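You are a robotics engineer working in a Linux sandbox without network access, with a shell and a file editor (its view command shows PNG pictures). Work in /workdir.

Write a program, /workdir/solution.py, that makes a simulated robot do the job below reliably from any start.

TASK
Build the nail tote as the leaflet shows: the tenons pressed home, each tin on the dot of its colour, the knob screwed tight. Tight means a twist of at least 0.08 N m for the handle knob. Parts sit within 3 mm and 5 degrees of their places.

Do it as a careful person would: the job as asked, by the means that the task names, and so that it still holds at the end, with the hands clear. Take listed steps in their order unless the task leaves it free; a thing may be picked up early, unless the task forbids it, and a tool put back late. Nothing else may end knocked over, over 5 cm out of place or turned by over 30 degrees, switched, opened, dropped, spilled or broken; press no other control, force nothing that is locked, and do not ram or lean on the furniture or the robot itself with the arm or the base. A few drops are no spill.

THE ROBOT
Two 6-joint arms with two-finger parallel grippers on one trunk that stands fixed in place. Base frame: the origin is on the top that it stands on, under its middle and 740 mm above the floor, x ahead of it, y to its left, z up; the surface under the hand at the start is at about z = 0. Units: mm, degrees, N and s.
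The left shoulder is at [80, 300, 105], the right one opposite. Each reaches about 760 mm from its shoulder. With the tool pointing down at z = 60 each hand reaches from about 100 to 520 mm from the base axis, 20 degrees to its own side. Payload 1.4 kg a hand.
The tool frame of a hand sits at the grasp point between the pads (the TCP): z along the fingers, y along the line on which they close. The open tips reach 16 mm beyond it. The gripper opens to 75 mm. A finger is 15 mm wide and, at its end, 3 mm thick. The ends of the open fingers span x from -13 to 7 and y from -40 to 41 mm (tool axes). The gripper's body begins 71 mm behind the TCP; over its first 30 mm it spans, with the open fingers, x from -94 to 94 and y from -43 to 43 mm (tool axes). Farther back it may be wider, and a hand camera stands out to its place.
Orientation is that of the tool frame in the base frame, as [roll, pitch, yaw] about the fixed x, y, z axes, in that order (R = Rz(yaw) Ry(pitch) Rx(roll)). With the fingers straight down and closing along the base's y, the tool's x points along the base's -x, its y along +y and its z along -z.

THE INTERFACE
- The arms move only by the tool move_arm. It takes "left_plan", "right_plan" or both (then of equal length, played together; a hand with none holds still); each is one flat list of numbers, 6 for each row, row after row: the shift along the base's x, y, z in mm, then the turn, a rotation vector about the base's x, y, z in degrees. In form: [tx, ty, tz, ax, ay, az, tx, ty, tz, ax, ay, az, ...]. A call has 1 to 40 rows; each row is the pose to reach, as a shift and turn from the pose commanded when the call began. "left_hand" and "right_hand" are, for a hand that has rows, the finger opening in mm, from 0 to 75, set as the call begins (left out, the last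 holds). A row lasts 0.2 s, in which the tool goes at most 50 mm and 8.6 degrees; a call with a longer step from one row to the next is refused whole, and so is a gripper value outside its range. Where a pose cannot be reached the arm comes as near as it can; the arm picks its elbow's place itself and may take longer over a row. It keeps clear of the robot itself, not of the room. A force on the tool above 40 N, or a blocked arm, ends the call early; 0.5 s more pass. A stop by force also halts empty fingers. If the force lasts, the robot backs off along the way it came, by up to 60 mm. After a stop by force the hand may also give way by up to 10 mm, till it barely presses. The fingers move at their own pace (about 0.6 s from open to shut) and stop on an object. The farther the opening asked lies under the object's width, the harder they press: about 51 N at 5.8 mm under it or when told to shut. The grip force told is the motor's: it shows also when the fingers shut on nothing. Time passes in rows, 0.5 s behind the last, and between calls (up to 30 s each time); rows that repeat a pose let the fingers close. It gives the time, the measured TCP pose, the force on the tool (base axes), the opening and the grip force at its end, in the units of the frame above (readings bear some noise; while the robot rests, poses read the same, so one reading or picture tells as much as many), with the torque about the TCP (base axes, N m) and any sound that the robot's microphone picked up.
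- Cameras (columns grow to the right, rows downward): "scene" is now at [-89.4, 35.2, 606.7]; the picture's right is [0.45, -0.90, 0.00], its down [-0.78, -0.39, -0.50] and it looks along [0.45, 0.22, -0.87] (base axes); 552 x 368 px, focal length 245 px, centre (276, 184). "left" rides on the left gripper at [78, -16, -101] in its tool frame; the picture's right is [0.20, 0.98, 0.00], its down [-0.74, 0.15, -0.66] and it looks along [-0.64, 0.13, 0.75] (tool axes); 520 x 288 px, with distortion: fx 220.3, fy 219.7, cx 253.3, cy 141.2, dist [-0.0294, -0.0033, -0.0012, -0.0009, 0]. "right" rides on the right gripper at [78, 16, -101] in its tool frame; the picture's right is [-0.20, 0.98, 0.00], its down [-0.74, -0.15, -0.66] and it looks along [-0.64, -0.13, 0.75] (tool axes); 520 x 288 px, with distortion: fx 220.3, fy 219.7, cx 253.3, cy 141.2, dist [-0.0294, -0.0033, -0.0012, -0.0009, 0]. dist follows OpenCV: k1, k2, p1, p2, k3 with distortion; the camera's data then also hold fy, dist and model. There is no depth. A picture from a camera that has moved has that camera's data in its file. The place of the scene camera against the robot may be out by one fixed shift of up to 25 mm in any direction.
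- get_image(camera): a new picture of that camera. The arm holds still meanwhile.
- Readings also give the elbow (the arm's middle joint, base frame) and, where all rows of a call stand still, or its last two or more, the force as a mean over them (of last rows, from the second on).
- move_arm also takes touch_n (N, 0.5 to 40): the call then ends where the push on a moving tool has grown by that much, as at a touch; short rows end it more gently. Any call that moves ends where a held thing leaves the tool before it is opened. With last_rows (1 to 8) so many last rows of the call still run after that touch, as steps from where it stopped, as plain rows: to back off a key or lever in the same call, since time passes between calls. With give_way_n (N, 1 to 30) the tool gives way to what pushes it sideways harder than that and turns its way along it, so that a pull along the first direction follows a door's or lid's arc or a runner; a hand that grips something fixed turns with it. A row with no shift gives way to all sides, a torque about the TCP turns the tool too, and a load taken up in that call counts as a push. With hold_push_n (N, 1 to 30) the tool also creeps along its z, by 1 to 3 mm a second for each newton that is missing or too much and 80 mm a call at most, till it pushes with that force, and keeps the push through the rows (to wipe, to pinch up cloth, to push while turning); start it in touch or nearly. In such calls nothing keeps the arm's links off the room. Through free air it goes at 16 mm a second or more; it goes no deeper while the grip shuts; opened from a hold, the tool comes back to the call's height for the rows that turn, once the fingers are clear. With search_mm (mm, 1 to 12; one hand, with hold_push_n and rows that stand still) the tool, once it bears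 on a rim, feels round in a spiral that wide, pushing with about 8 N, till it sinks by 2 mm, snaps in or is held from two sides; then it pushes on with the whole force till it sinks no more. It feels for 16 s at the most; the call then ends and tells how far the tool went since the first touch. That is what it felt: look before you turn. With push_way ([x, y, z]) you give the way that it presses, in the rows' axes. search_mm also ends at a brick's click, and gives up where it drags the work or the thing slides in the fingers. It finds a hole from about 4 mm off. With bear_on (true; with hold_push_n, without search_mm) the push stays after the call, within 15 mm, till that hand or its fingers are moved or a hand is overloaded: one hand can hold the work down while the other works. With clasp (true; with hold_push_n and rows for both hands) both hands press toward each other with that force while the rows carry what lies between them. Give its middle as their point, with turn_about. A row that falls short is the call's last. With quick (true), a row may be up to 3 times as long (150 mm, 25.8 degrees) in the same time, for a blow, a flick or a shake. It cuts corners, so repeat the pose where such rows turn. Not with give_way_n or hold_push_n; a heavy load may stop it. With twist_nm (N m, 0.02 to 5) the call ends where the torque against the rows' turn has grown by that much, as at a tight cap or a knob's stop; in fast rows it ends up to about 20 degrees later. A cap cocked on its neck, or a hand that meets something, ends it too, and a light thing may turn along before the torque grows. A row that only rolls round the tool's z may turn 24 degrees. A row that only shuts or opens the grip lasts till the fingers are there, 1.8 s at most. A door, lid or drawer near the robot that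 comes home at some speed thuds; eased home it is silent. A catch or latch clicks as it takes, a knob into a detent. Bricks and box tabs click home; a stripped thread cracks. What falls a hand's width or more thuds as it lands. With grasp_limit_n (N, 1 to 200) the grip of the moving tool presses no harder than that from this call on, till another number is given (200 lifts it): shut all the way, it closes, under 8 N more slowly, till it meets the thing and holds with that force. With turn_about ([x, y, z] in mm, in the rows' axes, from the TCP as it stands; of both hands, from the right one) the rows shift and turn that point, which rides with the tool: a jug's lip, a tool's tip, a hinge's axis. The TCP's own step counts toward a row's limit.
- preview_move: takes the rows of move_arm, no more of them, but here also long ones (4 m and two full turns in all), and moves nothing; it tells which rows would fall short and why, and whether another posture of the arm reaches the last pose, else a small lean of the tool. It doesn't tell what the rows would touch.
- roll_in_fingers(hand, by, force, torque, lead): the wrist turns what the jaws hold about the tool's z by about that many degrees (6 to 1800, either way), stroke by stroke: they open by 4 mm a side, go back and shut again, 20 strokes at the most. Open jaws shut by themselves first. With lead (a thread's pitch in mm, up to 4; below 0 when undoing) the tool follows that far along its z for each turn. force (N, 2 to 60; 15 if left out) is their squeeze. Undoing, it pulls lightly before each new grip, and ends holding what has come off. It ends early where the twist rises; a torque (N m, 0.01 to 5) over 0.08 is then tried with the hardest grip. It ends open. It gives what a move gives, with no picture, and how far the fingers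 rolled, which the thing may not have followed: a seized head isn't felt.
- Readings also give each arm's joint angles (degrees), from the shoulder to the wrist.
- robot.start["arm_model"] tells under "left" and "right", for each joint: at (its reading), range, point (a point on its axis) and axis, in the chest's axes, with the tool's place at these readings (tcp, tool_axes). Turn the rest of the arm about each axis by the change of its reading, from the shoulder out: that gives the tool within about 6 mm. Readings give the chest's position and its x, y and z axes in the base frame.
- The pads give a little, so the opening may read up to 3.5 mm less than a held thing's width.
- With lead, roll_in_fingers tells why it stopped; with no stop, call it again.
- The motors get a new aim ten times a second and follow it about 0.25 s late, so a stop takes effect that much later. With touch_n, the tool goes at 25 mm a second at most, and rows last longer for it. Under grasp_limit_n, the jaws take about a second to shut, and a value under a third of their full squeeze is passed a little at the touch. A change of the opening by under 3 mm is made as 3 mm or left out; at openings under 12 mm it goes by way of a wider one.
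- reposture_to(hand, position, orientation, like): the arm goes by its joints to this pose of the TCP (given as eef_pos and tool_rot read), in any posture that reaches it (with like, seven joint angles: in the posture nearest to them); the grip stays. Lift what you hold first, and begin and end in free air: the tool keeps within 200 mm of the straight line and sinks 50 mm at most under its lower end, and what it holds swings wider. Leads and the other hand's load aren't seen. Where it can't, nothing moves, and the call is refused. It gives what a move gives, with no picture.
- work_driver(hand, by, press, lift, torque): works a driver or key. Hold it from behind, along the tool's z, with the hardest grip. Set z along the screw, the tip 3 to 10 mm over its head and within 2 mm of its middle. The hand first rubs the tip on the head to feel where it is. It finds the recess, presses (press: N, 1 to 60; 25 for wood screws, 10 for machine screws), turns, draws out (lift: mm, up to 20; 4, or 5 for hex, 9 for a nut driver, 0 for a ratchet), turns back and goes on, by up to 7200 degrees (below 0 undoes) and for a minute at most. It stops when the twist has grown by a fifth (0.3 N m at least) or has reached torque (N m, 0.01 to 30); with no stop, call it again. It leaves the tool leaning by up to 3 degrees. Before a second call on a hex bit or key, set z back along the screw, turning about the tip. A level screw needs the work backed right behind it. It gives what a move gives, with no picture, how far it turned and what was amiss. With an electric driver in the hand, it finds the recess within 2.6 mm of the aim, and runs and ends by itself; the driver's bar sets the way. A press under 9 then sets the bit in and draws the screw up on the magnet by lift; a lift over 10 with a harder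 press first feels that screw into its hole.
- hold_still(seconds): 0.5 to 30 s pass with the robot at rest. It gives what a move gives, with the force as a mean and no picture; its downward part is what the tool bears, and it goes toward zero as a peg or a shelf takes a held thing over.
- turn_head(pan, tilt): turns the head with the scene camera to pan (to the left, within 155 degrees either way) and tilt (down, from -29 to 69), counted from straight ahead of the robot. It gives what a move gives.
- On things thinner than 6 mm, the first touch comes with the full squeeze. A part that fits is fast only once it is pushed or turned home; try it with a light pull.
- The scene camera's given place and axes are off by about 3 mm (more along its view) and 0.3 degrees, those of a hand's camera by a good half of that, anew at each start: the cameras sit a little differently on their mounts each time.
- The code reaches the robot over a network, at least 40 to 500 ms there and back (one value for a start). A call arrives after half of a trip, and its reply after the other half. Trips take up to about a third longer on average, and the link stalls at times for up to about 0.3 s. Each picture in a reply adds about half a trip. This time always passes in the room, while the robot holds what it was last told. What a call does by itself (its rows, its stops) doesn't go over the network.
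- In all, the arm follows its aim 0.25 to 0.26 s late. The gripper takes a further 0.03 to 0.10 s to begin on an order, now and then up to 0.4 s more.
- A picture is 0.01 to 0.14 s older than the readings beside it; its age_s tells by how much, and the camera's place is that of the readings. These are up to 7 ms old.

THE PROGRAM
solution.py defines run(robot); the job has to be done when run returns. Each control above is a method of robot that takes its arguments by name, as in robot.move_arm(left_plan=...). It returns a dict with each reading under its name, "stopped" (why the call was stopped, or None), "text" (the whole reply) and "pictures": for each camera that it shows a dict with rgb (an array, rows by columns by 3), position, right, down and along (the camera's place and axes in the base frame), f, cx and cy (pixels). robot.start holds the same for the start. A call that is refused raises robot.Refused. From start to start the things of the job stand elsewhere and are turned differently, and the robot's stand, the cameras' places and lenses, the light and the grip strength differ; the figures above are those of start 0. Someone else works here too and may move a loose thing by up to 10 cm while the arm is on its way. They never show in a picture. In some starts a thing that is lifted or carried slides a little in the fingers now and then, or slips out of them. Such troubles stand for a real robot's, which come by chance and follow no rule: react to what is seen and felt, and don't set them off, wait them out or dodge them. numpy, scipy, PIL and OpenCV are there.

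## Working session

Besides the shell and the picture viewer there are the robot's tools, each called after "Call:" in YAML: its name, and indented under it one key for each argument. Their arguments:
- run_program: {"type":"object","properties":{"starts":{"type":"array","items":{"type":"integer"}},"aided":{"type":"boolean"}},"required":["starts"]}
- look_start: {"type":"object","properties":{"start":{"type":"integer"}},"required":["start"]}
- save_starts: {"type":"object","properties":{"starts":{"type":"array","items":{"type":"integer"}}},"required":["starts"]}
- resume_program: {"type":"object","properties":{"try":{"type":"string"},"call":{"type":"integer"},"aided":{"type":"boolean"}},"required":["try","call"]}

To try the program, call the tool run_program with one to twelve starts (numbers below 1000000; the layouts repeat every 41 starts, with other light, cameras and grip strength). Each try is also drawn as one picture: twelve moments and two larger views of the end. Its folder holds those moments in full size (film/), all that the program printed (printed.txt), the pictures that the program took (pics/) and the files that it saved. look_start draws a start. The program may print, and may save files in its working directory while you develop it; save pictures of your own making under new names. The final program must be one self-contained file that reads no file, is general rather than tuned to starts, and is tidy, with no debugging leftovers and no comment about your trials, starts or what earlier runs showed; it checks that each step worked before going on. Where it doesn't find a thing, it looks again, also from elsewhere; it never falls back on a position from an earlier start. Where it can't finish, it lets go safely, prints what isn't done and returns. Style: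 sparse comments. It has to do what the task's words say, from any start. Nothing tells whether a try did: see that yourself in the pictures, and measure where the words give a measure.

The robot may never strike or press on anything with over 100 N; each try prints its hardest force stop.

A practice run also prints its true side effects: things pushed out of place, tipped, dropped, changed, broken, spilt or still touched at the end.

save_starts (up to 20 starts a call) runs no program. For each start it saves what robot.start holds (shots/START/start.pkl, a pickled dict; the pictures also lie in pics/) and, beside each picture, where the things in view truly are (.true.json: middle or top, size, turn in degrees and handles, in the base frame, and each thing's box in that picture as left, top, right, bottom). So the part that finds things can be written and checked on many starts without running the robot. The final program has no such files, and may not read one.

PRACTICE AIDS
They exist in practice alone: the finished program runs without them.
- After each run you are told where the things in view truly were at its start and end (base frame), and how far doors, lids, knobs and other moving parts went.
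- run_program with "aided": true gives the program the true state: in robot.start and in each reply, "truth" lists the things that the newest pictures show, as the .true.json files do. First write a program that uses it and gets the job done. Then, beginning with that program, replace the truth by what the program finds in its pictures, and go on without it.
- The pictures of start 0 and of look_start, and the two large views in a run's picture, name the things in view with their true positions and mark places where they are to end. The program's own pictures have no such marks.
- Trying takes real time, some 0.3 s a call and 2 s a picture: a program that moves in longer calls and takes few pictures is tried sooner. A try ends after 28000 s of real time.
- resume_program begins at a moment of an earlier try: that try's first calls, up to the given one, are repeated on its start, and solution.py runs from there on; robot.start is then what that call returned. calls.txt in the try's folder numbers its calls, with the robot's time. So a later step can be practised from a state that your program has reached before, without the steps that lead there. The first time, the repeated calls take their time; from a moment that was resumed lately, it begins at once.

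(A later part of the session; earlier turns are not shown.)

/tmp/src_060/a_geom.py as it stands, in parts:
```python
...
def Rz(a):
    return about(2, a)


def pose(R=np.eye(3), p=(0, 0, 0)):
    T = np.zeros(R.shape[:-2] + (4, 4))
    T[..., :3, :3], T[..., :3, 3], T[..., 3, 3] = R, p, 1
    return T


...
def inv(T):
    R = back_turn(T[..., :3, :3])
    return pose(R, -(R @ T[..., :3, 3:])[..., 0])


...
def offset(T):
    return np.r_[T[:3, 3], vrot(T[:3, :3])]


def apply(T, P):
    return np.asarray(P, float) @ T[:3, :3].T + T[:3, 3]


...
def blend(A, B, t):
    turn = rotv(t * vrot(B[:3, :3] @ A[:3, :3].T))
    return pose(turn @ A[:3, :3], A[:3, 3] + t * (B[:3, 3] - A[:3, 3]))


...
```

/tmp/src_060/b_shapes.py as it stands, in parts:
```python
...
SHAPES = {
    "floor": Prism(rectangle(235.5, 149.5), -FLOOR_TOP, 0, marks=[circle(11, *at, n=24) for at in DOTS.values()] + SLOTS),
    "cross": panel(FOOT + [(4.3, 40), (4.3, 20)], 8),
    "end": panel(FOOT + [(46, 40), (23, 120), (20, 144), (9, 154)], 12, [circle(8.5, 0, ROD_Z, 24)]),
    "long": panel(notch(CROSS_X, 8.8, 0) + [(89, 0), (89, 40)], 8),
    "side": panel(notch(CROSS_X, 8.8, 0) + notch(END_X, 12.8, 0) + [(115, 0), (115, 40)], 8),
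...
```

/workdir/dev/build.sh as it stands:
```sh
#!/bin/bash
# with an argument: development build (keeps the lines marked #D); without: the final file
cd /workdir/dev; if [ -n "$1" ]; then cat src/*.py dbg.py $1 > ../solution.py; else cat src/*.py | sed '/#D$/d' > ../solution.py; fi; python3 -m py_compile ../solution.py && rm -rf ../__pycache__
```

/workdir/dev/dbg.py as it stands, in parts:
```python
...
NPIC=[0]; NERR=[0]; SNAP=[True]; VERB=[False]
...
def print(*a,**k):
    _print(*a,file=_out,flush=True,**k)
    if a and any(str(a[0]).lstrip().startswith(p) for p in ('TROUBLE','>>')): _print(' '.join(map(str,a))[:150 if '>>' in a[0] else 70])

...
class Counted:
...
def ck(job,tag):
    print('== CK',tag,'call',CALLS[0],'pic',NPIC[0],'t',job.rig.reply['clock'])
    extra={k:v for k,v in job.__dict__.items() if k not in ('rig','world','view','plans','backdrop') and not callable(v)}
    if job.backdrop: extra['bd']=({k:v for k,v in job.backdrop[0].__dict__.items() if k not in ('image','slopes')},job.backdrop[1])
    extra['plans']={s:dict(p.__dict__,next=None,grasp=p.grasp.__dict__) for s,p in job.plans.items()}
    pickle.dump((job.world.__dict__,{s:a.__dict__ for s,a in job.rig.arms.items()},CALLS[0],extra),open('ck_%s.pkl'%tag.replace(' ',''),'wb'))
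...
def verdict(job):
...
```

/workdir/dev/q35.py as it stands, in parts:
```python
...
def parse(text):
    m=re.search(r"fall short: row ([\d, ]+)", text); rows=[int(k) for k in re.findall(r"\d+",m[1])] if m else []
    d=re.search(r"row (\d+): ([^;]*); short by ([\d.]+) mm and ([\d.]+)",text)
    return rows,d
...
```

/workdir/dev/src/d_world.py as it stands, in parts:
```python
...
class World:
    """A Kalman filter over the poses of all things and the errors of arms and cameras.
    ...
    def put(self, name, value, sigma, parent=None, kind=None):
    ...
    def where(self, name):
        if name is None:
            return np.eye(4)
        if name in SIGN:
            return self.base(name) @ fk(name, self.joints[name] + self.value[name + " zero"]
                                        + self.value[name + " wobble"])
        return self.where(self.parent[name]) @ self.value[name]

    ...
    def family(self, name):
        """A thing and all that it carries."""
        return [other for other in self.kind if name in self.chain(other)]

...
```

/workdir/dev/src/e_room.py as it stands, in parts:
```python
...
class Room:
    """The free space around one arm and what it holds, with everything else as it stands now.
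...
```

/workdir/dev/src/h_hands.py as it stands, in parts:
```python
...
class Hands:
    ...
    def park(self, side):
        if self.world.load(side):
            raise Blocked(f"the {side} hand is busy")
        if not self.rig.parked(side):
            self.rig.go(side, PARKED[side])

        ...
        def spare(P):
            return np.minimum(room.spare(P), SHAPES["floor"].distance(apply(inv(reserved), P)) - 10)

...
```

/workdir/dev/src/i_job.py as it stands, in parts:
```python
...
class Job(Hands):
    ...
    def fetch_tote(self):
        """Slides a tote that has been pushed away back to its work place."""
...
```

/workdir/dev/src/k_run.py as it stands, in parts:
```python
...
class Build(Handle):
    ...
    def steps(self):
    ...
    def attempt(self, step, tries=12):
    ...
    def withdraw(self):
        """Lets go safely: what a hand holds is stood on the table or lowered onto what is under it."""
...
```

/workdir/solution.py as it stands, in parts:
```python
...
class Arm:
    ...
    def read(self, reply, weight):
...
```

```bash
cd /workdir/dev; cat src/j_handle.py
```

```text
# ---------------------------------------------------------------- the handle

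ROD_TIP, STUD_TIP, ROD_HALFWAY, ROD_HOME = 103.0, 113.0, -84.0, 1.0
ROLL_FROM, ROLL_TO = -15, 105


class Handle(Job):
    knob_started = False

    def rod_at(self, plan, tip, roll=0.0):
        """The tool pose that holds the rod level with the end of its shaft at this point of the tote."""
        return self.tool_for("rod", pose(Rx(roll), tip) @ shift(-ROD_TIP, 0, 0) @ plan.turn_to)

    def rod_tip(self):
        return apply(self.in_tote("rod"), [ROD_TIP, 0, 0])

    def feed_rod(self, plan, x, pace=8):
        self.rig.line(plan.side, self.rod_at(plan, [x, 0, ROD_Z]), pace)
        self.world.doubt("floor", [2, 0.7, 0, 0, 0, 0.3])
        self.world.unsettle("rod", 0.7)
        self.look_both(plan.side)
        return self.rod_tip()[0]

    def wriggle_rod(self, plan, face):
        """Leans the rod's end lightly on the rim of the hole, and circles and rolls it until it slips in."""
        rig, side, aim = self.rig, plan.side, np.array([face + 4, 0, ROD_Z])
        tip, push = apply(self.world.value["rod"], [ROD_TIP, 0, 0]), 1.5 * self.world.where("floor")[:3, 0]
        rig.settle(side, self.rod_at(plan, aim - [7, 0, 0]), 0.8, tip, (1, 0.25, 1, 0.4, 0.4, 0.4), 3)
        log = [self.rod_tip() - [face, 0, ROD_Z]]  #D
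        shares = (0.25, 0.5, 0.75, 1)
        rig.guide(side, [self.rod_at(plan, aim - [7 * (1 - t), 0, 0]) for t in shares], np.outer(shares, push), tip)
        for turns in np.arange(1, 31).reshape(3, 10) / 10:
            log.append(self.rod_tip() - [face, 0, ROD_Z])  #D
            if self.rod_tip()[0] > face + 5.5:
                break
            poses = [self.rod_at(plan, aim + Rx(360 * t)[1] * 1.7 * t, 9 * np.sin(2 * np.pi * t)) for t in turns]
            rig.guide(side, poses, [push] * 10, tip)
        print("  wriggle", *log, self.rod_tip() - [face, 0, ROD_Z])  #D

    def thread_rod(self, plan, face, stop):
        """Feeds the held rod through the hole that opens at x = face, until its middle is at stop."""
        side = plan.side
        self.feed_rod(plan, self.rod_tip()[0])
        self.feed_rod(plan, face - 20)
        self.watch(OTHER[side], apply(self.world.where("floor"), [[face - k, 0, ROD_Z] for k in (15, 30, 60)]),
                   30 * SIGN[side], 40, 170, [self.rod_at(plan, [face + 16, 0, ROD_Z])])
        self.look_both(side)
        for attempt in range(9):
            for depth in (-14, -4)[attempt % 3 > 0:]:
                self.feed_rod(plan, face + depth)
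            self.wriggle_rod(plan, face)
            if self.rod_tip()[0] > face + 3.5 and self.feed_rod(plan, face + 13, 4) > face + 8:
                break
        else:
            raise Trouble("the rod does not go through its hole")
        ends = [self.rod_at(plan, [x, 0, ROD_Z]) for x in np.linspace(face + 16, stop + ROD_TIP, 3)]
        self.watch(OTHER[side], apply(self.world.where("floor"), [[stop + STUD_TIP, 0, ROD_Z]]), 30 * SIGN[side], 40, 170, ends)
        for spare in (5, 7, 9):
            self.feed_rod(plan, stop + ROD_TIP, 10)
            print("  rod", offset(self.in_tote("rod")))  #D
            if self.in_tote("rod")[0, 3] > stop - spare:
                return
        raise Trouble("the rod sticks in its hole")

    def plan_rod(self, places, x, lift):
        goal = self.world.where("floor") @ shift(x, 0, ROD_Z)
        return self.plan("rod", rod_grasps(*places), LEANS, goal, LEANS, (lift, 0), ("left",))

    def in_line(self, name):
        """Whether this is the rod or the knob, and at the handle's line."""
        x, y, z = self.rod_tip() if name == "rod" else self.in_tote(name)[:3, 3]
        return name in ("rod", "knob") and abs(x) < END_X + 45 and np.hypot(y, z - ROD_Z) < 15

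    def start_rod(self):
        """Feeds the rod through the first end, as far as the hand can follow it."""
        world = self.world

        def planner():
            return self.plan_rod([(-36, 180), (-25, 180)], ROD_HALFWAY, 40)

        if not self.in_line("rod"):
            self.make_handy("rod", planner, 1)
        plan = planner()
        if not self.in_line("rod"):
            self.pick("rod", plan, 40)
            self.go(plan.side, self.rod_at(plan, [-END_X - 36, 0, ROD_Z]))
        self.thread_rod(plan, -END_X - 6, ROD_HALFWAY)
        self.leave_rod()

    def leave_rod(self):
        x = self.in_tote("rod")[0, 3]
        if x < -15:
            self.world.put("rod", pose(Ry(2), [x, 0, ROD_Z]), [2, 1, 1, 0, 2.5, 2], "floor")
        else:
            self.world.put("rod", shift(ROD_HOME, 0, ROD_Z - 0.4), [1.5, 0.3, 0.2, 0, 0.1, 0.1], "floor")
        self.release("left")

    def fit_rod(self):
        if not self.in_line("rod") or self.world.load("left") and self.plans["left"].grasp.G[0, 3] < 0:
            self.start_rod()
        plan = self.plan_rod([(30, 0), (30, 180), (15, 0)], ROD_HOME, 0)
        self.take("rod", plan)
        self.thread_rod(plan, END_X - 6, ROD_HOME + 2)
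        self.leave_rod()

    def knob_face(self):
        """The middle of the knob's flat face, in the right tool's frame."""
        held = self.world.load("right") == "knob"
        return (self.world.value["knob"] if held else inv(self.plans["right"].grasp.G))[:3, 3]

    def knob_at(self, gap, roll):
        """The right tool's pose with the knob's flat face this far from the rod's shoulder."""
        middle = pose(Ry(-90) @ Rz(roll + 180), [self.rod_tip()[0] + gap, 0, ROD_Z - 0.3])
        return self.world.where("floor") @ middle @ shift(*-self.knob_face())

    def knob_gap(self):
        return self.in_tote("knob")[0, 3] - self.rod_tip()[0]

    def plan_knob(self):
        here = self.world.where("knob")
        return self.plan("knob", round_grasps("knob", (0,)), TURNS, here, TURNS, (60, 60), ("right",))

    def hold_rod(self):
        """The left hand keeps the rod from turning."""
        world = self.world
        grasps = rod_grasps((-62, 0), (-48, 180))
        self.take("rod", self.plan("rod", grasps, LEANS[2:5], world.where("rod"), STILL, (0, 0), ("left",)))

    def fit_knob(self):
        if self.world.parent["knob"] != "floor":
            self.start_knob()
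        self.tighten_knob()

    def start_knob(self):
        """Sets the knob on the stud and turns it until a light pull no longer parts the two."""
        world, rig = self.world, self.rig
        if not self.in_line("knob"):
            self.make_handy("knob", self.plan_knob)
            self.pick("knob", self.plan_knob(), 60)
            self.look("right")
            self.go("right", self.knob_at(40, ROLL_TO))
            for roll in (ROLL_TO, 45, ROLL_FROM):
                rig.line("right", self.knob_at(40, roll), 35)
                self.look("right")
        rig.line("right", self.knob_at(20, ROLL_FROM), 10)
        if not world.load("left"):
            self.watch("left", apply(world.where("floor"), [[x, 0, ROD_Z] for x in (112, 124)]), -75, 40, 150)
            self.look_both("left")
        self.knob_started = True
        self.hold_rod()
        axis = world.where("floor")[:3, 0]
        rig.press("left", 3 * axis)
        self.look("left")
        hold = world.where("left")
        for attempt in range(6):
            self.turn_knob_on(min(1.5 * attempt, 5), -(4 + attempt % 2) * axis)
            seated, gap = world.where("right"), self.knob_gap()
            rig.line("left", shift(*-9 * axis) @ hold, 3)
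            a = self.knob_gap()  #D
            rig.line("right", shift(*9 * axis) @ seated, 3)
            caught = self.knob_gap() < gap + 6
            print("  knob", round(gap, 1), round(a, 1), round(self.knob_gap(), 1), rig.miss("left", hold)[:3], rig.miss("right", seated)[:3])  #D
            rig.line("right", seated if caught else self.knob_at(30, ROLL_FROM), 30)
            rig.line("left", hold, 3)
            if caught:
                return world.put("knob", pose(Ry(90), [END_X + 10, 0, ROD_Z]), [0.3, 0.3, 2, 0, 0, 0], "floor")
            rig.press("left", 3 * axis)
        raise Trouble("the knob does not catch its thread")

    def turn_knob_on(self, radius, push):
        """One stroke with the knob pushed onto the stud, circling by radius to find it."""
        rig = self.rig
        for gap in (20, 13):
            rig.line("right", self.knob_at(gap, ROLL_FROM), 6)
            self.look("right")
            face = self.knob_face()
            rig.settle("right", self.knob_at(gap, ROLL_FROM), 0.7, face, (1, 0.25, 1, 0.4, 0.05, 0.4), 4)
        rig.guide("right", [self.knob_at(gap, ROLL_FROM) for gap in (12, 11, 10, 9, 8)], np.outer((0, 0, 0.5, 1, 1), push), face)
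        for t in np.linspace(0, 1, 31)[1:].reshape(3, 10):
            circling = circle(radius, n=10) * np.sin(np.pi * np.minimum(1.5 * t, 1))[:, None]
            rolls = ROLL_FROM + (ROLL_TO - ROLL_FROM) * t
            rig.guide("right", [self.knob_at(8, roll) @ shift(*xy, 0) for roll, xy in zip(rolls, circling)], [push] * 10, face)

    def stroke(self, roll, opening, **options):
        rig, arm = self.rig, self.rig.arms["right"]
        start = heading((inv(self.knob_at(0, 0)) @ self.world.where("right"))[:, 0])
        path = [rig.reading_for("right", self.knob_at(0, start + (roll - start) * t)) for t in rig.easing(15)]
        return rig.send("right", [arm.aim] * 3 + arm.lead(path), opening, **options)

    def tighten_knob(self):
        """Screws the knob on, stroke by stroke, until it has held against the twist three times running."""
        world, rig, arm = self.world, self.rig, self.rig.arms["right"]
        axis, tight = world.where("floor")[:3, 0], 0
        self.hold_rod()
        if norm(rig.miss("right", self.knob_at(0, 0), self.knob_face())[:3]) > 20:
            self.go("right", self.knob_at(40, ROLL_FROM), opening=44)
            self.look("right")
            rig.line("right", self.knob_at(0, ROLL_FROM), 8)
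        for k in range(40):
            self.stroke(ROLL_FROM, 44)
            if k % 3 == 0:
                world.unsettle("floor", 0.7)
                self.look_both("right")
            rig.settle("right", self.knob_at(0, ROLL_FROM), 1.5, self.knob_face(), (1, 0.5, 1, 0.4, 0.05, 0.4), 2)
            stopped = self.stroke(ROLL_TO, 0, twist_nm=0.2)["stopped"]
            if arm.opening < 20:
                raise Dropped("knob")
            twist = (arm.torque - rig.arms["left"].torque) @ axis / 2
            print("  stroke", k, round(twist, 2), bool(stopped), arm.opening)  #D
            tight = tight + 1 if stopped or twist > 0.13 else 0
            if tight == 3:
                break
        else:
            raise Trouble("the knob does not get tight")
        self.leave_knob()
        self.leave_rod()

    def leave_knob(self):
        self.rig.relax("right")
        self.rig.grip("right", 44)
        self.rig.line("right", self.world.where("right") @ shift(0, 0, -40), 14)
```

```bash
cd /workdir/dev; cat > ex29.py <<'E'
def displace(job,rng):
    w=job.world; job.park('left'); job.park('right'); home=job.place; was=w.where('floor')
    room=Room(w,'left',without=('right',*w.family('floor')))
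    for _ in range(300):
        a=rng.uniform(0,360); T=pose(Rz(-90+rng.uniform(-15,15)),home[:3,3]+Rz(a)@[rng.uniform(60,90),0,0])
        if T[0,3]>185 and min(room.spare(apply(blend(was,T,t),SHAPES['floor'].bulk)).min() for t in (.3,.6,1))>8: break
    job.place=T; job.fetch_tote(); job.place=home
    print('>> displaced',offset(inv(home)@T)[[0,1,5]],offset(inv(home)@w.where('floor'))[[0,1,5]],job.rig.reply['clock'])
    w.put('floor',was,[.5,.5,.1,.1,.1,.3])
_obs2=World.observe
def observe2(self,*a,**k):
    if NPIC[0]>420: raise SystemError
    return _obs2(self,*a,**k)
World.observe=observe2
@guarded
def run(robot):
    job=Build(Counted(robot)); w=job.world
    c=[t['centre'] for t in robot.start['truth'] if t['name']=='tote floor']
    at={(210,120):('end 2','yellow tin'),(322,139):('side 1','rod')}.get((round(c[0][0]),round(c[0][1])),()) if c else ()
    rng=np.random.default_rng(len(at) and round(c[0][0]))
    try:
        for tag,step in job.steps():
            if tag in at: displace(job,rng)
            ck(job,tag); job.attempt(step)
        ck(job,'done'); print('>> DONE',job.rig.reply['clock'])
    finally:
        job.withdraw(); verdict(job)
E
./build.sh ex29.py
```

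```text
(no output)
```

Call:
run_program:
  starts: [302,271,70,82,83]
  aided: true

```text
start 302: the program ran to its end; ended at 2098 s after 1030 calls; force stops 0; side effects: none; picture: runs/061_start302/film.png
truly, at the start (base frame, mm): tote floor middle [250.0, 284.0, 7.0], turned 0.0 degrees; long divider middle [435.0, 240.0, 24.0], turned -90.0 degrees; tote side middle [475.0, 240.0, 24.0], turned -90.0 degrees; tote side middle [515.0, 240.0, 24.0], turned -90.0 degrees; red nail tin middle [316.0, 128.0, 29.0], turned -157.0 degrees; yellow nail tin middle [452.0, 45.0, 29.0], turned 73.0 degrees; blue nail tin middle [378.0, -95.0, 29.0], turned -174.0 degrees; white nail tin middle [74.0, 66.0, 29.0], turned 57.0 degrees; black nail tin middle [237.0, 120.0, 29.0], turned 49.0 degrees; orange nail tin middle [292.0, 31.0, 29.0], turned -64.0 degrees; handle rod middle [459.0, 490.0, 22.0], turned 0.0 degrees; cross divider middle [310.0, 447.0, 30.0], turned -90.0 degrees; cross divider middle [310.0, 489.0, 30.0], turned -90.0 degrees; tote end middle [310.0, 531.0, 87.0], turned -90.0 degrees; tote end middle [310.0, 573.0, 87.0], turned -90.0 degrees; handle knob middle [11.0, 190.0, 11.0], turned -61.0 degrees
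truly, at the end (base frame, mm): tote floor middle [270.0, 83.0, 7.0], turned -92.0 degrees; long divider middle [269.0, 83.0, 34.0], turned -92.0 degrees; tote side middle [328.0, 81.0, 34.0], turned -92.0 degrees; tote side middle [212.0, 85.0, 34.0], turned -92.0 degrees; red nail tin middle [242.0, 147.0, 43.0], turned -163.0 degrees; yellow nail tin middle [240.0, 85.0, 43.0], turned 86.0 degrees; blue nail tin middle [238.0, 21.0, 43.0], turned 138.0 degrees; white nail tin middle [300.0, 145.0, 43.0], turned 9.0 degrees; black nail tin middle [299.0, 83.0, 43.0], turned 18.0 degrees; orange nail tin middle [297.0, 19.0, 43.0], turned 87.0 degrees; handle rod middle [270.0, 84.0, 143.0], turned 178.0 degrees; cross divider middle [271.0, 114.0, 28.0], turned -92.0 degrees; cross divider middle [269.0, 52.0, 28.0], turned -92.0 degrees; tote end middle [266.0, -13.0, 85.0], turned -92.0 degrees; tote end middle [273.0, 179.0, 85.0], turned -92.0 degrees; handle knob middle [266.0, -30.0, 143.0], turned -2.0 degrees
  TROUBLE the cross 1 is not where it was 45 [('fit_panel', 2397), ('i
>> LOST cross 1 left t 263.1 [251.5 110.2  43.8   1.1   0.6   1.4]
>> found cross 1 [358.7  79.6  13.1] tilt 91 t 316 [18.3  4.4  0.9] 90
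  TROUBLE the left arm finds no way 111 [('fit_panel', 2397), ('insert
  TROUBLE the orange is not where it was 134 [('set_tin', 2283), ('pla
>> LOST orange left t 1001.5 [ 175.7 -258.5   55.3    0.4   -0.   -75.8]
>> found orange [ 170.7 -257.3   30.2] tilt 0 t 1061 [23.3  5.3 -1.2] 0
>> DONE 2084.3
>> verdict lon 1.0 sid 0.1 sid 0.1 red 1.3 yel 1.4 blu 1.0 whi 1.3 bla 1.0 ora 0.6 rod 1.4 cro 0.1 cro 0.1 end 0.5 end 0.3 kno 1.4

start 271: the program ran to its end; ended at 1842 s after 909 calls; force stops 0; side effects: none; picture: runs/061_start271/film.png
truly, at the start (base frame, mm): tote floor middle [310.0, 270.0, 7.0], turned -90.0 degrees; long divider middle [435.0, 240.0, 24.0], turned -90.0 degrees; tote side middle [475.0, 240.0, 24.0], turned -90.0 degrees; tote side middle [515.0, 240.0, 24.0], turned -90.0 degrees; red nail tin middle [466.0, 75.0, 29.0], turned -117.0 degrees; yellow nail tin middle [160.0, 348.0, 29.0], turned -38.0 degrees; blue nail tin middle [272.0, 68.0, 29.0], turned -162.0 degrees; white nail tin middle [359.0, 75.0, 29.0], turned -41.0 degrees; black nail tin middle [351.0, -89.0, 29.0], turned 75.0 degrees; orange nail tin middle [142.0, 153.0, 29.0], turned -140.0 degrees; handle rod middle [459.0, 490.0, 22.0], turned 0.0 degrees; cross divider middle [310.0, 447.0, 30.0], turned -90.0 degrees; cross divider middle [310.0, 489.0, 30.0], turned -90.0 degrees; tote end middle [310.0, 531.0, 87.0], turned -90.0 degrees; tote end middle [310.0, 573.0, 87.0], turned -90.0 degrees; handle knob middle [38.0, 172.0, 11.0], turned 54.0 degrees
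truly, at the end (base frame, mm): tote floor middle [269.0, 80.0, 7.0], turned -92.0 degrees; long divider middle [269.0, 80.0, 34.0], turned -92.0 degrees; tote side middle [327.0, 78.0, 34.0], turned -92.0 degrees; tote side middle [211.0, 82.0, 34.0], turned 88.0 degrees; red nail tin middle [243.0, 144.0, 43.0], turned -103.0 degrees; yellow nail tin middle [240.0, 81.0, 43.0], turned -132.0 degrees; blue nail tin middle [239.0, 18.0, 43.0], turned 120.0 degrees; white nail tin middle [300.0, 140.0, 43.0], turned -11.0 degrees; black nail tin middle [300.0, 79.0, 43.0], turned 88.0 degrees; orange nail tin middle [296.0, 17.0, 43.0], turned -158.0 degrees; handle rod middle [269.0, 81.0, 144.0], turned 178.0 degrees; cross divider middle [270.0, 111.0, 28.0], turned -91.0 degrees; cross divider middle [268.0, 49.0, 28.0], turned -92.0 degrees; tote end middle [266.0, -16.0, 85.0], turned -92.0 degrees; tote end middle [272.0, 176.0, 85.0], turned -92.0 degrees; handle knob middle [266.0, -33.0, 144.0], turned -2.0 degrees
  TROUBLE the right arm cannot stand there 182 [('fit_knob', 2662), ('
>> DONE 1828.1
>> verdict lon 0.0 sid 0.1 sid 0.1 red 0.9 yel 0.0 blu 1.3 whi 1.4 bla 2.0 ora 0.5 rod 1.0 cro 0.1 cro 0.1 end 0.4 end 0.4 kno 1.4

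start 70: the program ran to its end; ended at 1619 s after 829 calls; force stops 0; side effects: none; picture: runs/061_start70/film.png
truly, at the start (base frame, mm): tote floor middle [260.0, 130.0, 7.0], turned -99.0 degrees; long divider middle [385.0, 90.0, 24.0], turned -90.0 degrees; tote side middle [425.0, 90.0, 24.0], turned -90.0 degrees; tote side middle [465.0, 90.0, 24.0], turned -90.0 degrees; red nail tin middle [338.0, -168.0, 29.0], turned -10.0 degrees; yellow nail tin middle [421.0, -143.0, 29.0], turned 141.0 degrees; blue nail tin middle [93.0, -71.0, 29.0], turned 5.0 degrees; white nail tin middle [300.0, -60.0, 29.0], turned 168.0 degrees; black nail tin middle [87.0, -158.0, 29.0], turned 149.0 degrees; orange nail tin middle [84.0, 78.0, 29.0], turned 177.0 degrees; handle rod middle [409.0, 340.0, 22.0], turned 0.0 degrees; cross divider middle [260.0, 297.0, 30.0], turned -90.0 degrees; cross divider middle [260.0, 339.0, 30.0], turned -90.0 degrees; tote end middle [260.0, 381.0, 87.0], turned -90.0 degrees; tote end middle [260.0, 423.0, 87.0], turned -90.0 degrees; handle knob middle [184.0, -54.0, 11.0], turned 115.0 degrees
truly, at the end (base frame, mm): tote floor middle [270.0, 67.0, 7.0], turned -90.0 degrees; long divider middle [270.0, 67.0, 34.0], turned -90.0 degrees; tote side middle [328.0, 67.0, 34.0], turned -90.0 degrees; tote side middle [212.0, 68.0, 34.0], turned -90.0 degrees; red nail tin middle [242.0, 128.0, 43.0], turned 21.0 degrees; yellow nail tin middle [242.0, 67.0, 43.0], turned -160.0 degrees; blue nail tin middle [240.0, 4.0, 43.0], turned 37.0 degrees; white nail tin middle [298.0, 130.0, 43.0], turned -145.0 degrees; black nail tin middle [299.0, 67.0, 43.0], turned -164.0 degrees; orange nail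 tin middle [299.0, 5.0, 43.0], turned 117.0 degrees; handle rod middle [270.0, 68.0, 144.0], turned -180.0 degrees; cross divider middle [270.0, 98.0, 28.0], turned -90.0 degrees; cross divider middle [270.0, 36.0, 28.0], turned -90.0 degrees; tote end middle [270.0, -29.0, 85.0], turned -90.0 degrees; tote end middle [270.0, 163.0, 85.0], turned -90.0 degrees; handle knob middle [270.0, -46.0, 144.0], turned 0.0 degrees
  TROUBLE the floor is not where it was 32 [('set_floor', 2216), ('pic
>> LOST floor None t 117.9 [238.4 136.2  14.1   0.1  -0.  -99.1]
>> found floor [241.   54.8   7. ] tilt 0 t 196 [22.  -5.8 -0. ] 0
>> slid end 2 34.3 72
  TROUBLE the end 2 has slid in the fingers 72 [('fit_panel', 2397), (
>> DONE 1604.4
>> verdict lon 0.0 sid 0.2 sid 1.2 red 1.8 yel 1.0 blu 1.3 whi 0.9 bla 0.1 ora 0.5 rod 1.0 cro 0.1 cro 0.1 end 0.4 end 0.2 kno 1.1

start 82: the program ran to its end; ended at 1693 s after 1086 calls; force stops 0; side effects: none; picture: runs/061_start82/film.png
truly, at the start (base frame, mm): tote floor middle [210.0, 120.0, 7.0], turned -90.0 degrees; long divider middle [335.0, 90.0, 24.0], turned -90.0 degrees; tote side middle [375.0, 90.0, 24.0], turned -90.0 degrees; tote side middle [415.0, 90.0, 24.0], turned -90.0 degrees; red nail tin middle [83.0, 18.0, 29.0], turned 103.0 degrees; yellow nail tin middle [91.0, 168.0, 29.0], turned -138.0 degrees; blue nail tin middle [350.0, -83.0, 29.0], turned 155.0 degrees; white nail tin middle [211.0, -56.0, 29.0], turned 26.0 degrees; black nail tin middle [86.0, -154.0, 29.0], turned -18.0 degrees; orange nail tin middle [215.0, -147.0, 29.0], turned 33.0 degrees; handle rod middle [359.0, 340.0, 22.0], turned 0.0 degrees; cross divider middle [210.0, 297.0, 30.0], turned -90.0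 degrees; cross divider middle [210.0, 339.0, 30.0], turned -90.0 degrees; tote end middle [210.0, 381.0, 87.0], turned -90.0 degrees; tote end middle [210.0, 423.0, 87.0], turned -90.0 degrees; handle knob middle [209.0, -220.0, 11.0], turned -140.0 degrees
truly, at the end (base frame, mm): tote floor middle [225.0, 27.0, 7.0], turned -93.0 degrees; long divider middle [225.0, 27.0, 34.0], turned -93.0 degrees; tote side middle [283.0, 23.0, 34.0], turned -93.0 degrees; tote side middle [167.0, 31.0, 34.0], turned -94.0 degrees; red nail tin middle [200.0, 92.0, 43.0], turned 25.0 degrees; yellow nail tin middle [196.0, 29.0, 43.0], turned -175.0 degrees; blue nail tin middle [193.0, -34.0, 43.0], turned 168.0 degrees; white nail tin middle [258.0, 87.0, 43.0], turned 74.0 degrees; black nail tin middle [255.0, 26.0, 43.0], turned 29.0 degrees; orange nail tin middle [251.0, -38.0, 43.0], turned -45.0 degrees; handle rod middle [225.0, 28.0, 144.0], turned 177.0 degrees; cross divider middle [227.0, 58.0, 28.0], turned -93.0 degrees; cross divider middle [223.0, -4.0, 28.0], turned -94.0 degrees; tote end middle [219.0, -69.0, 85.0], turned -94.0 degrees; tote end middle [231.0, 123.0, 85.0], turned -93.0 degrees; handle knob middle [219.0, -86.0, 144.0], turned 177.0 degrees
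  TROUBLE the white is not where it was 24 [('set_floor', 2212), ('cle
>> LOST white None t 51.0 [199.9 -46.3   0.   -0.    0.    0. ]
>> found white [148.5 -32.1  29. ] tilt 0 t 108 [11.5 -8.9 -0. ] 0
>> fetch by cross 2 left 15.3 [-57.7  47.9  -0.   -0.1  -0.  -10.2]
>> displaced [ 57.8 -37.8   9.5] [ 56.  -35.7  10.4] 383.6
  TROUBLE the tote has been pushed 72 [('fit_panel', 2397), ('insert_p
>> fetch by cross 2 right 16.0 [ 56.  -36.2  -0.   -0.1  -0.   10.4]
>> fetch by cross 2 left 16.2 [-57.5   3.6  -0.1   0.   -0.    9.5]
>> displaced [ 68.6 -21.3  -4.9] [ 61.2 -18.1  -2.7] 919.8
  TROUBLE the tote has been pushed 155 [('set_tin', 2283), ('place_tin
>> fetch by cross 2 left 14.6 [ 61.2 -18.   -0.1   0.   -0.   -2.6]
>> DONE 1680.7
>> verdict lon 0.0 sid 0.9 sid 0.9 red 1.2 yel 0.4 blu 0.4 whi 1.1 bla 1.2 ora 1.1 rod 1.0 cro 0.3 cro 0.3 end 0.8 end 0.8 kno 0.8

start 83: the program ran to its end; ended at 1747 s after 900 calls; force stops 0; side effects: none; picture: runs/061_start83/film.png
truly, at the start (base frame, mm): tote floor middle [322.0, 139.0, 7.0], turned -94.0 degrees; long divider middle [435.0, 90.0, 24.0], turned -90.0 degrees; tote side middle [475.0, 90.0, 24.0], turned -90.0 degrees; tote side middle [515.0, 90.0, 24.0], turned -90.0 degrees; red nail tin middle [455.0, -103.0, 29.0], turned -8.0 degrees; yellow nail tin middle [385.0, -62.0, 29.0], turned -77.0 degrees; blue nail tin middle [452.0, -193.0, 29.0], turned 137.0 degrees; white nail tin middle [230.0, -38.0, 29.0], turned -170.0 degrees; black nail tin middle [89.0, 41.0, 29.0], turned -95.0 degrees; orange nail tin middle [301.0, -96.0, 29.0], turned -174.0 degrees; handle rod middle [459.0, 340.0, 22.0], turned 0.0 degrees; cross divider middle [310.0, 297.0, 30.0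], turned -90.0 degrees; cross divider middle [310.0, 339.0, 30.0], turned -90.0 degrees; tote end middle [310.0, 381.0, 87.0], turned -90.0 degrees; tote end middle [310.0, 423.0, 87.0], turned -90.0 degrees; handle knob middle [123.0, 161.0, 11.0], turned 96.0 degrees
truly, at the end (base frame, mm): tote floor middle [252.0, 65.0, 7.0], turned -90.0 degrees; long divider middle [252.0, 65.0, 34.0], turned -90.0 degrees; tote side middle [310.0, 65.0, 34.0], turned -90.0 degrees; tote side middle [195.0, 64.0, 34.0], turned -90.0 degrees; red nail tin middle [223.0, 127.0, 43.0], turned 23.0 degrees; yellow nail tin middle [225.0, 66.0, 43.0], turned -28.0 degrees; blue nail tin middle [226.0, 1.0, 43.0], turned 156.0 degrees; white nail tin middle [282.0, 128.0, 43.0], turned -154.0 degrees; black nail tin middle [283.0, 65.0, 43.0], turned -140.0 degrees; orange nail tin middle [283.0, 2.0, 43.0], turned 67.0 degrees; handle rod middle [253.0, 65.0, 144.0], turned -179.0 degrees; cross divider middle [252.0, 96.0, 28.0], turned -89.0 degrees; cross divider middle [253.0, 34.0, 28.0], turned -90.0 degrees; tote end middle [253.0, -31.0, 85.0], turned -90.0 degrees; tote end middle [252.0, 161.0, 85.0], turned -90.0 degrees; handle knob middle [254.0, -48.0, 144.0], turned 1.0 degrees
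>> fetch by cross 2 left 15.8 [44.  29.7 -0.1 -0.   0.  -1.5]
>> displaced [-63.7 -24.6  -0.7] [-61.2 -21.8  -0.9] 493.0
  TROUBLE the tote has been pushed 82 [('fit_panel', 2397), ('insert_p
>> fetch by cross 2 left 15.9 [-61.  -21.6  -0.1  -0.    0.   -1. ]
  TROUBLE the left arm cannot stand there 95 [('fit_panel', 2397), ('i
>> fetch by end 2 left 14.5 [59.5  3.2 -0.1 -0.1  0.1 -2. ]
>> displaced [-65.5  -4.4   2.3] [-59.2  -4.6   3. ] 1070.8
  TROUBLE the tote has been pushed 176 [('fit_rod', 2631), ('start_rod
>> fetch by end 1 right 22.5 [-59.5  -4.7  -0.1  -0.1   0.1   3.1]
>> DONE 1732.5
>> verdict lon 0.0 sid 0.3 sid 1.2 red 0.5 yel 2.3 blu 2.9 whi 1.4 bla 2.0 ora 1.8 rod 0.9 cro 0.2 cro 0.8 end 0.4 end 0.5 kno 1.7
```

```bash
cd /workdir/runs; grep -n "  tins\|  set \|drag\|CK\|displaced" 061_start83/log.txt | tail -42 | cut -c1-170; grep -n "^DOTS" -A2 ../dev/src/b_shapes.py; ls 061_start83 | grep -v "^[so][0-9]"; for d in 060_* 061_*; do echo $d $(grep "verdict" $d/log.txt | cut -d' ' -f9-20); done
```

```text
43:== CK cross 1 call 55 pic 31 t 105.7
60:== CK cross 2 call 95 pic 40 t 176.0
77:== CK end 1 call 135 pic 49 t 248.0
96:== CK end 2 call 187 pic 60 t 332.5
112:== CK long call 227 pic 69 t 394.1
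132:  drag [-29.1  44.2   0. ] 1.4 [254.5  94.5  13.9   0.    0.1 -92.1]
133:  drag [-16.2  19.4  -0. ] 0.8 [241.6 119.3  14.1   0.1  -0.4 -91.5]
134:  drag [-3.5  0.5 -0. ] -0.0 [228.9 138.2  14.3   0.4  -0.4 -90.7]
138:>> displaced [-63.7 -24.6  -0.7] [-61.2 -21.8  -0.9] 493.0
139:== CK side 1 call 275 pic 81 t 493.0
149:  drag [ 20.5 -61.1  -0. ] 0.3 [229.5 136.1  14.    0.2   0.3 -90.3]
150:  drag [ 13.7 -32.8   0. ] 0.4 [236.3 107.8  13.9  -0.3   0.5 -90.4]
151:  drag [ 3. -9.  0.] 0.5 [247.   84.   14.    0.2   0.5 -90.5]
152:  drag [-0.  -4.6 -0. ] -0.3 [250.   79.6  14.3  -0.2   0.6 -89.7]
169:== CK side 2 call 325 pic 95 t 590.9
186:== CK white tin call 363 pic 104 t 664.6
201:  set [-0.6  0.4  0.4  0.3  0.1 -0.4] [0.8 0.8]
202:== CK black tin call 393 pic 112 t 712.3
214:  set [ 0.5 -0.8  2.3  0.  -0.1 -0.1] [0.3 0.9]
215:== CK orange tin call 418 pic 119 t 746.3
228:  set [-0.1 -0.1  1.1  0.  -0.  -0.5] [0.2 0.4]
229:== CK red tin call 446 pic 126 t 796.1
242:  set [-0.3 -0.7  1.5 -0.7 -0.  -0.2] [1.4 1.6]
243:== CK yellow tin call 472 pic 133 t 840.6
255:  set [ 0.5  0.   0.9 -0.1  0.1 -0.3] [-0.2 -0.3]
256:== CK blue tin call 497 pic 140 t 877.2
278:  set [ 0.   0.3  0.1 -0.1  0.1  1.7] [0.2 0.1]
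279:== CK tins on their dots call 542 pic 151 t 952.6
284:  tins [1.1 0.5] [-0.1  0.9] [0.2 0.1] [0.8 1.8] [-1.2  0. ] [0.  0.7]
295:  set [ 0.5  0.6  1.   0.2 -0.4  2.2] [ 0.8 -0.7]
300:  tins [1.3 0.6] [-0.1  0.9] [ 0.3 -0.1] [ 0.8 -0.9] [-1.1  0. ] [0.2 0.7]
306:  drag [-6.3 60.7 -0. ] 1.5 [251.9  79.8  14.9  -0.5  -0.4 -89.2]
307:  drag [-4.5 31.2 -0. ] 0.6 [250.1 109.3  14.5  -0.2  -0.1 -88.3]
308:  drag [ 1.4  2.9 -0. ] 0.0 [244.2 137.6  14.6  -0.4   0.  -87.7]
312:>> displaced [-65.5  -4.4   2.3] [-59.2  -4.6   3. ] 1070.8
313:== CK rod call 599 pic 168 t 1070.8
334:  drag [  1.6 -59.5  -0. ] -3.4 [248.4 134.5  14.7   0.4   0.5 -86.6]
335:  drag [ -3.5 -31.6  -0. ] -2.0 [253.5 106.6  14.1   0.6  -0.2 -88. ]
336:  drag [2.8 7.9 0. ] 1.5 [247.2  67.1  12.3  -1.4  -0.3 -91.5]
337:  drag [ 4.2  0.2 -0. ] 0.3 [245.8  74.8  14.   -0.4   0.8 -90.3]
386:== CK knob call 730 pic 213 t 1342.2
454:== CK done call 896 pic 244 t 1732.5
134:DOTS = {"white": (-62.5, 29), "black": (0, 29), "orange": (62.5, 29),
135-        "red": (-62.5, -29), "yellow": (0, -29), "blue": (62.5, -29)}
136-ROUND = (*DOTS, "knob")
calls.txt
ck_blacktin.pkl
ck_bluetin.pkl
ck_cross1.pkl
ck_cross2.pkl
ck_done.pkl
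ck_end1.pkl
ck_end2.pkl
ck_findingtheparts.pkl
ck_floor.pkl
ck_knob.pkl
ck_long.pkl
ck_orangetin.pkl
ck_redtin.pkl
ck_rod.pkl
ck_side1.pkl
ck_side2.pkl
ck_tinsontheirdots.pkl
ck_whitetin.pkl
ck_yellowtin.pkl
film
film.png
fric.pkl
log.txt
pics
printed.txt
solution.py
060_start101 red 1.3 yel 2.2 blu 1.7 whi 0.4 bla 1.3 ora 1.8
060_start271 red 237.7 yel 276.2 blu 285.1 whi 310.4 bla 179.4 ora 202.4
060_start302 red 217.4 yel 296.4 blu 230.3 whi 145.4 bla 174.2 ora 207.9
060_start64 red 2.1 yel 1.3 blu 0.5 whi 1.6 bla 2.0 ora 0.8
060_start65 red 1.2 yel 1.4 blu 1.5 whi 1.0 bla 1.0 ora 1.1
060_start67 red 1.4 yel 1.3 blu 0.8 whi 0.4 bla 0.3 ora 1.4
060_start68 red 0.5 yel 0.7 blu 1.4 whi 0.5 bla 0.3 ora 0.6
060_start69 red 1.5 yel 0.0 blu 0.5 whi 1.1 bla 1.0 ora 0.4
060_start70 red 0.1 yel 474.2 blu 158.9 whi 1.1 bla 1.2 ora 1.0
060_start86 red 0.5 yel 1.0 blu 1.1 whi 0.5 bla 1.0 ora 0.5
060_start93 red 1.1 yel 0.5 blu 1.5 whi 1.3 bla 1.5 ora 1.0
060_start95 red 2.1 yel 1.2 blu 0.9 whi 1.3 bla 1.7 ora 0.9
061_start271 red 0.9 yel 0.0 blu 1.3 whi 1.4 bla 2.0 ora 0.5
061_start302 red 1.3 yel 1.4 blu 1.0 whi 1.3 bla 1.0 ora 0.6
061_start70 red 1.8 yel 1.0 blu 1.3 whi 0.9 bla 0.1 ora 0.5
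061_start82 red 1.2 yel 0.4 blu 0.4 whi 1.1 bla 1.2 ora 1.1
061_start83 red 0.5 yel 2.3 blu 2.9 whi 1.4 bla 2.0 ora 1.8
```

```bash
cd /workdir/dev; rm -rf /tmp/src_061; cp -r src /tmp/src_061; ./build.sh; wc ../solution.py; grep -n "print(\|NPIC\|report(\|traceback\|truth\|open(\|pickle\|#D" ../solution.py; grep -n "#" ../solution.py | cut -c1-170; python3 - <<'E'
import ast,re,builtins,collections
src=open('/workdir/solution.py').read(); t=ast.parse(src)
words=collections.Counter(re.findall(r'[A-Za-z_]\w*',src))
for n in ast.walk(t):
    if isinstance(n,(ast.FunctionDef,ast.ClassDef)) and words[n.name]<2: print('unused def',n.name)
    if isinstance(n,ast.Import):
        for a in n.names:
            if words[a.asname or a.name]<2: print('unused import',a.name)
    if isinstance(n,ast.Attribute) and isinstance(n.ctx,ast.Store) and words[n.attr]<2: print('unused attr',n.attr)
for n in t.body:
    if isinstance(n,ast.Assign):
        for x in ast.walk(n.targets[0]):
            if isinstance(x,ast.Name) and words[x.id]<2: print('unused const',x.id)
glob=set(dir(builtins))|{x.id for n in t.body if not isinstance(n,(ast.FunctionDef,ast.ClassDef)) for x in ast.walk(n) if isinstance(x,ast.Name) and isinstance(x.ctx,ast.Store)}|{n.name for n in t.body if isinstance(n,(ast.FunctionDef,ast.ClassDef))}|{(a.asname or a.name) for n in t.body if isinstance(n,(ast.Import,ast.ImportFrom)) for a in n.names}
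def funcs():
    for n in t.body:
        if isinstance(n,ast.FunctionDef): yield n
        if isinstance(n,ast.ClassDef):
            for m in n.body:
                if isinstance(m,ast.FunctionDef): yield m
for f in funcs():
    st={x.id for x in ast.walk(f) if isinstance(x,ast.Name) and isinstance(x.ctx,ast.Store)}; ld={x.id for x in ast.walk(f) if isinstance(x,ast.Name) and isinstance(x.ctx,ast.Load)}
    args={x.arg for x in ast.walk(f) if isinstance(x,ast.arg)}; inner={x.name for x in ast.walk(f) if isinstance(x,(ast.FunctionDef,ast.ExceptHandler)) and x.name}
    if ld-st-args-inner-glob: print('UNDEFINED',f.name,ld-st-args-inner-glob)
    if st-ld-{'_'}: print('unused local',f.name,st-ld-{'_'})
    if args-ld-{'self','_'}: print('unused arg',f.name,args-ld-{'self','_'})
print('long',sum(len(l)>130 for l in src.split('\n')),max(map(len,src.split('\n'))))
E
```

```text
  2856  18028 146656 ../solution.py
2855:        print(f"Stopped: {trouble}. Not done:", ", ".join(label for label, _ in steps))
15:# ---------------------------------------------------------------- geometry
111:# ---------------------------------------------------------------- arm kinematics
117:# Balls (x, y, z, radius) that fill the mast and, as each arm meets them, both shoulders.
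200:# ---------------------------------------------------------------- the parts
330:# The tote's own frame lies in the middle of the floor's top face, with x toward the knob.
353:# How each kind can rest on the table: as the job takes it first, then tipped over.
361:# The racks and the leaflet stand together, in a frame at the middle of the long divider's rack.
373:# ---------------------------------------------------------------- pictures
497:# ---------------------------------------------------------------- what is known
795:# ---------------------------------------------------------------- keeping clear
798:# Balls (x, z, radius) that fill the upper arm, the forearm and the wrist, from the far joint of each.
957:# ---------------------------------------------------------------- moving the arms
1304:# ---------------------------------------------------------------- finding things
1306:# Red, green and blue as shares of the bare table's, which takes out the light's colour and strength.
1634:# ---------------------------------------------------------------- looking, picking up and putting down
2160:# ---------------------------------------------------------------- the job
2504:# ---------------------------------------------------------------- the handle
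2720:# ---------------------------------------------------------------- the whole job
unused def wrap
UNDEFINED __init__ {'BERTH'}
unused local start_rod {'world'}
long 5 135
```

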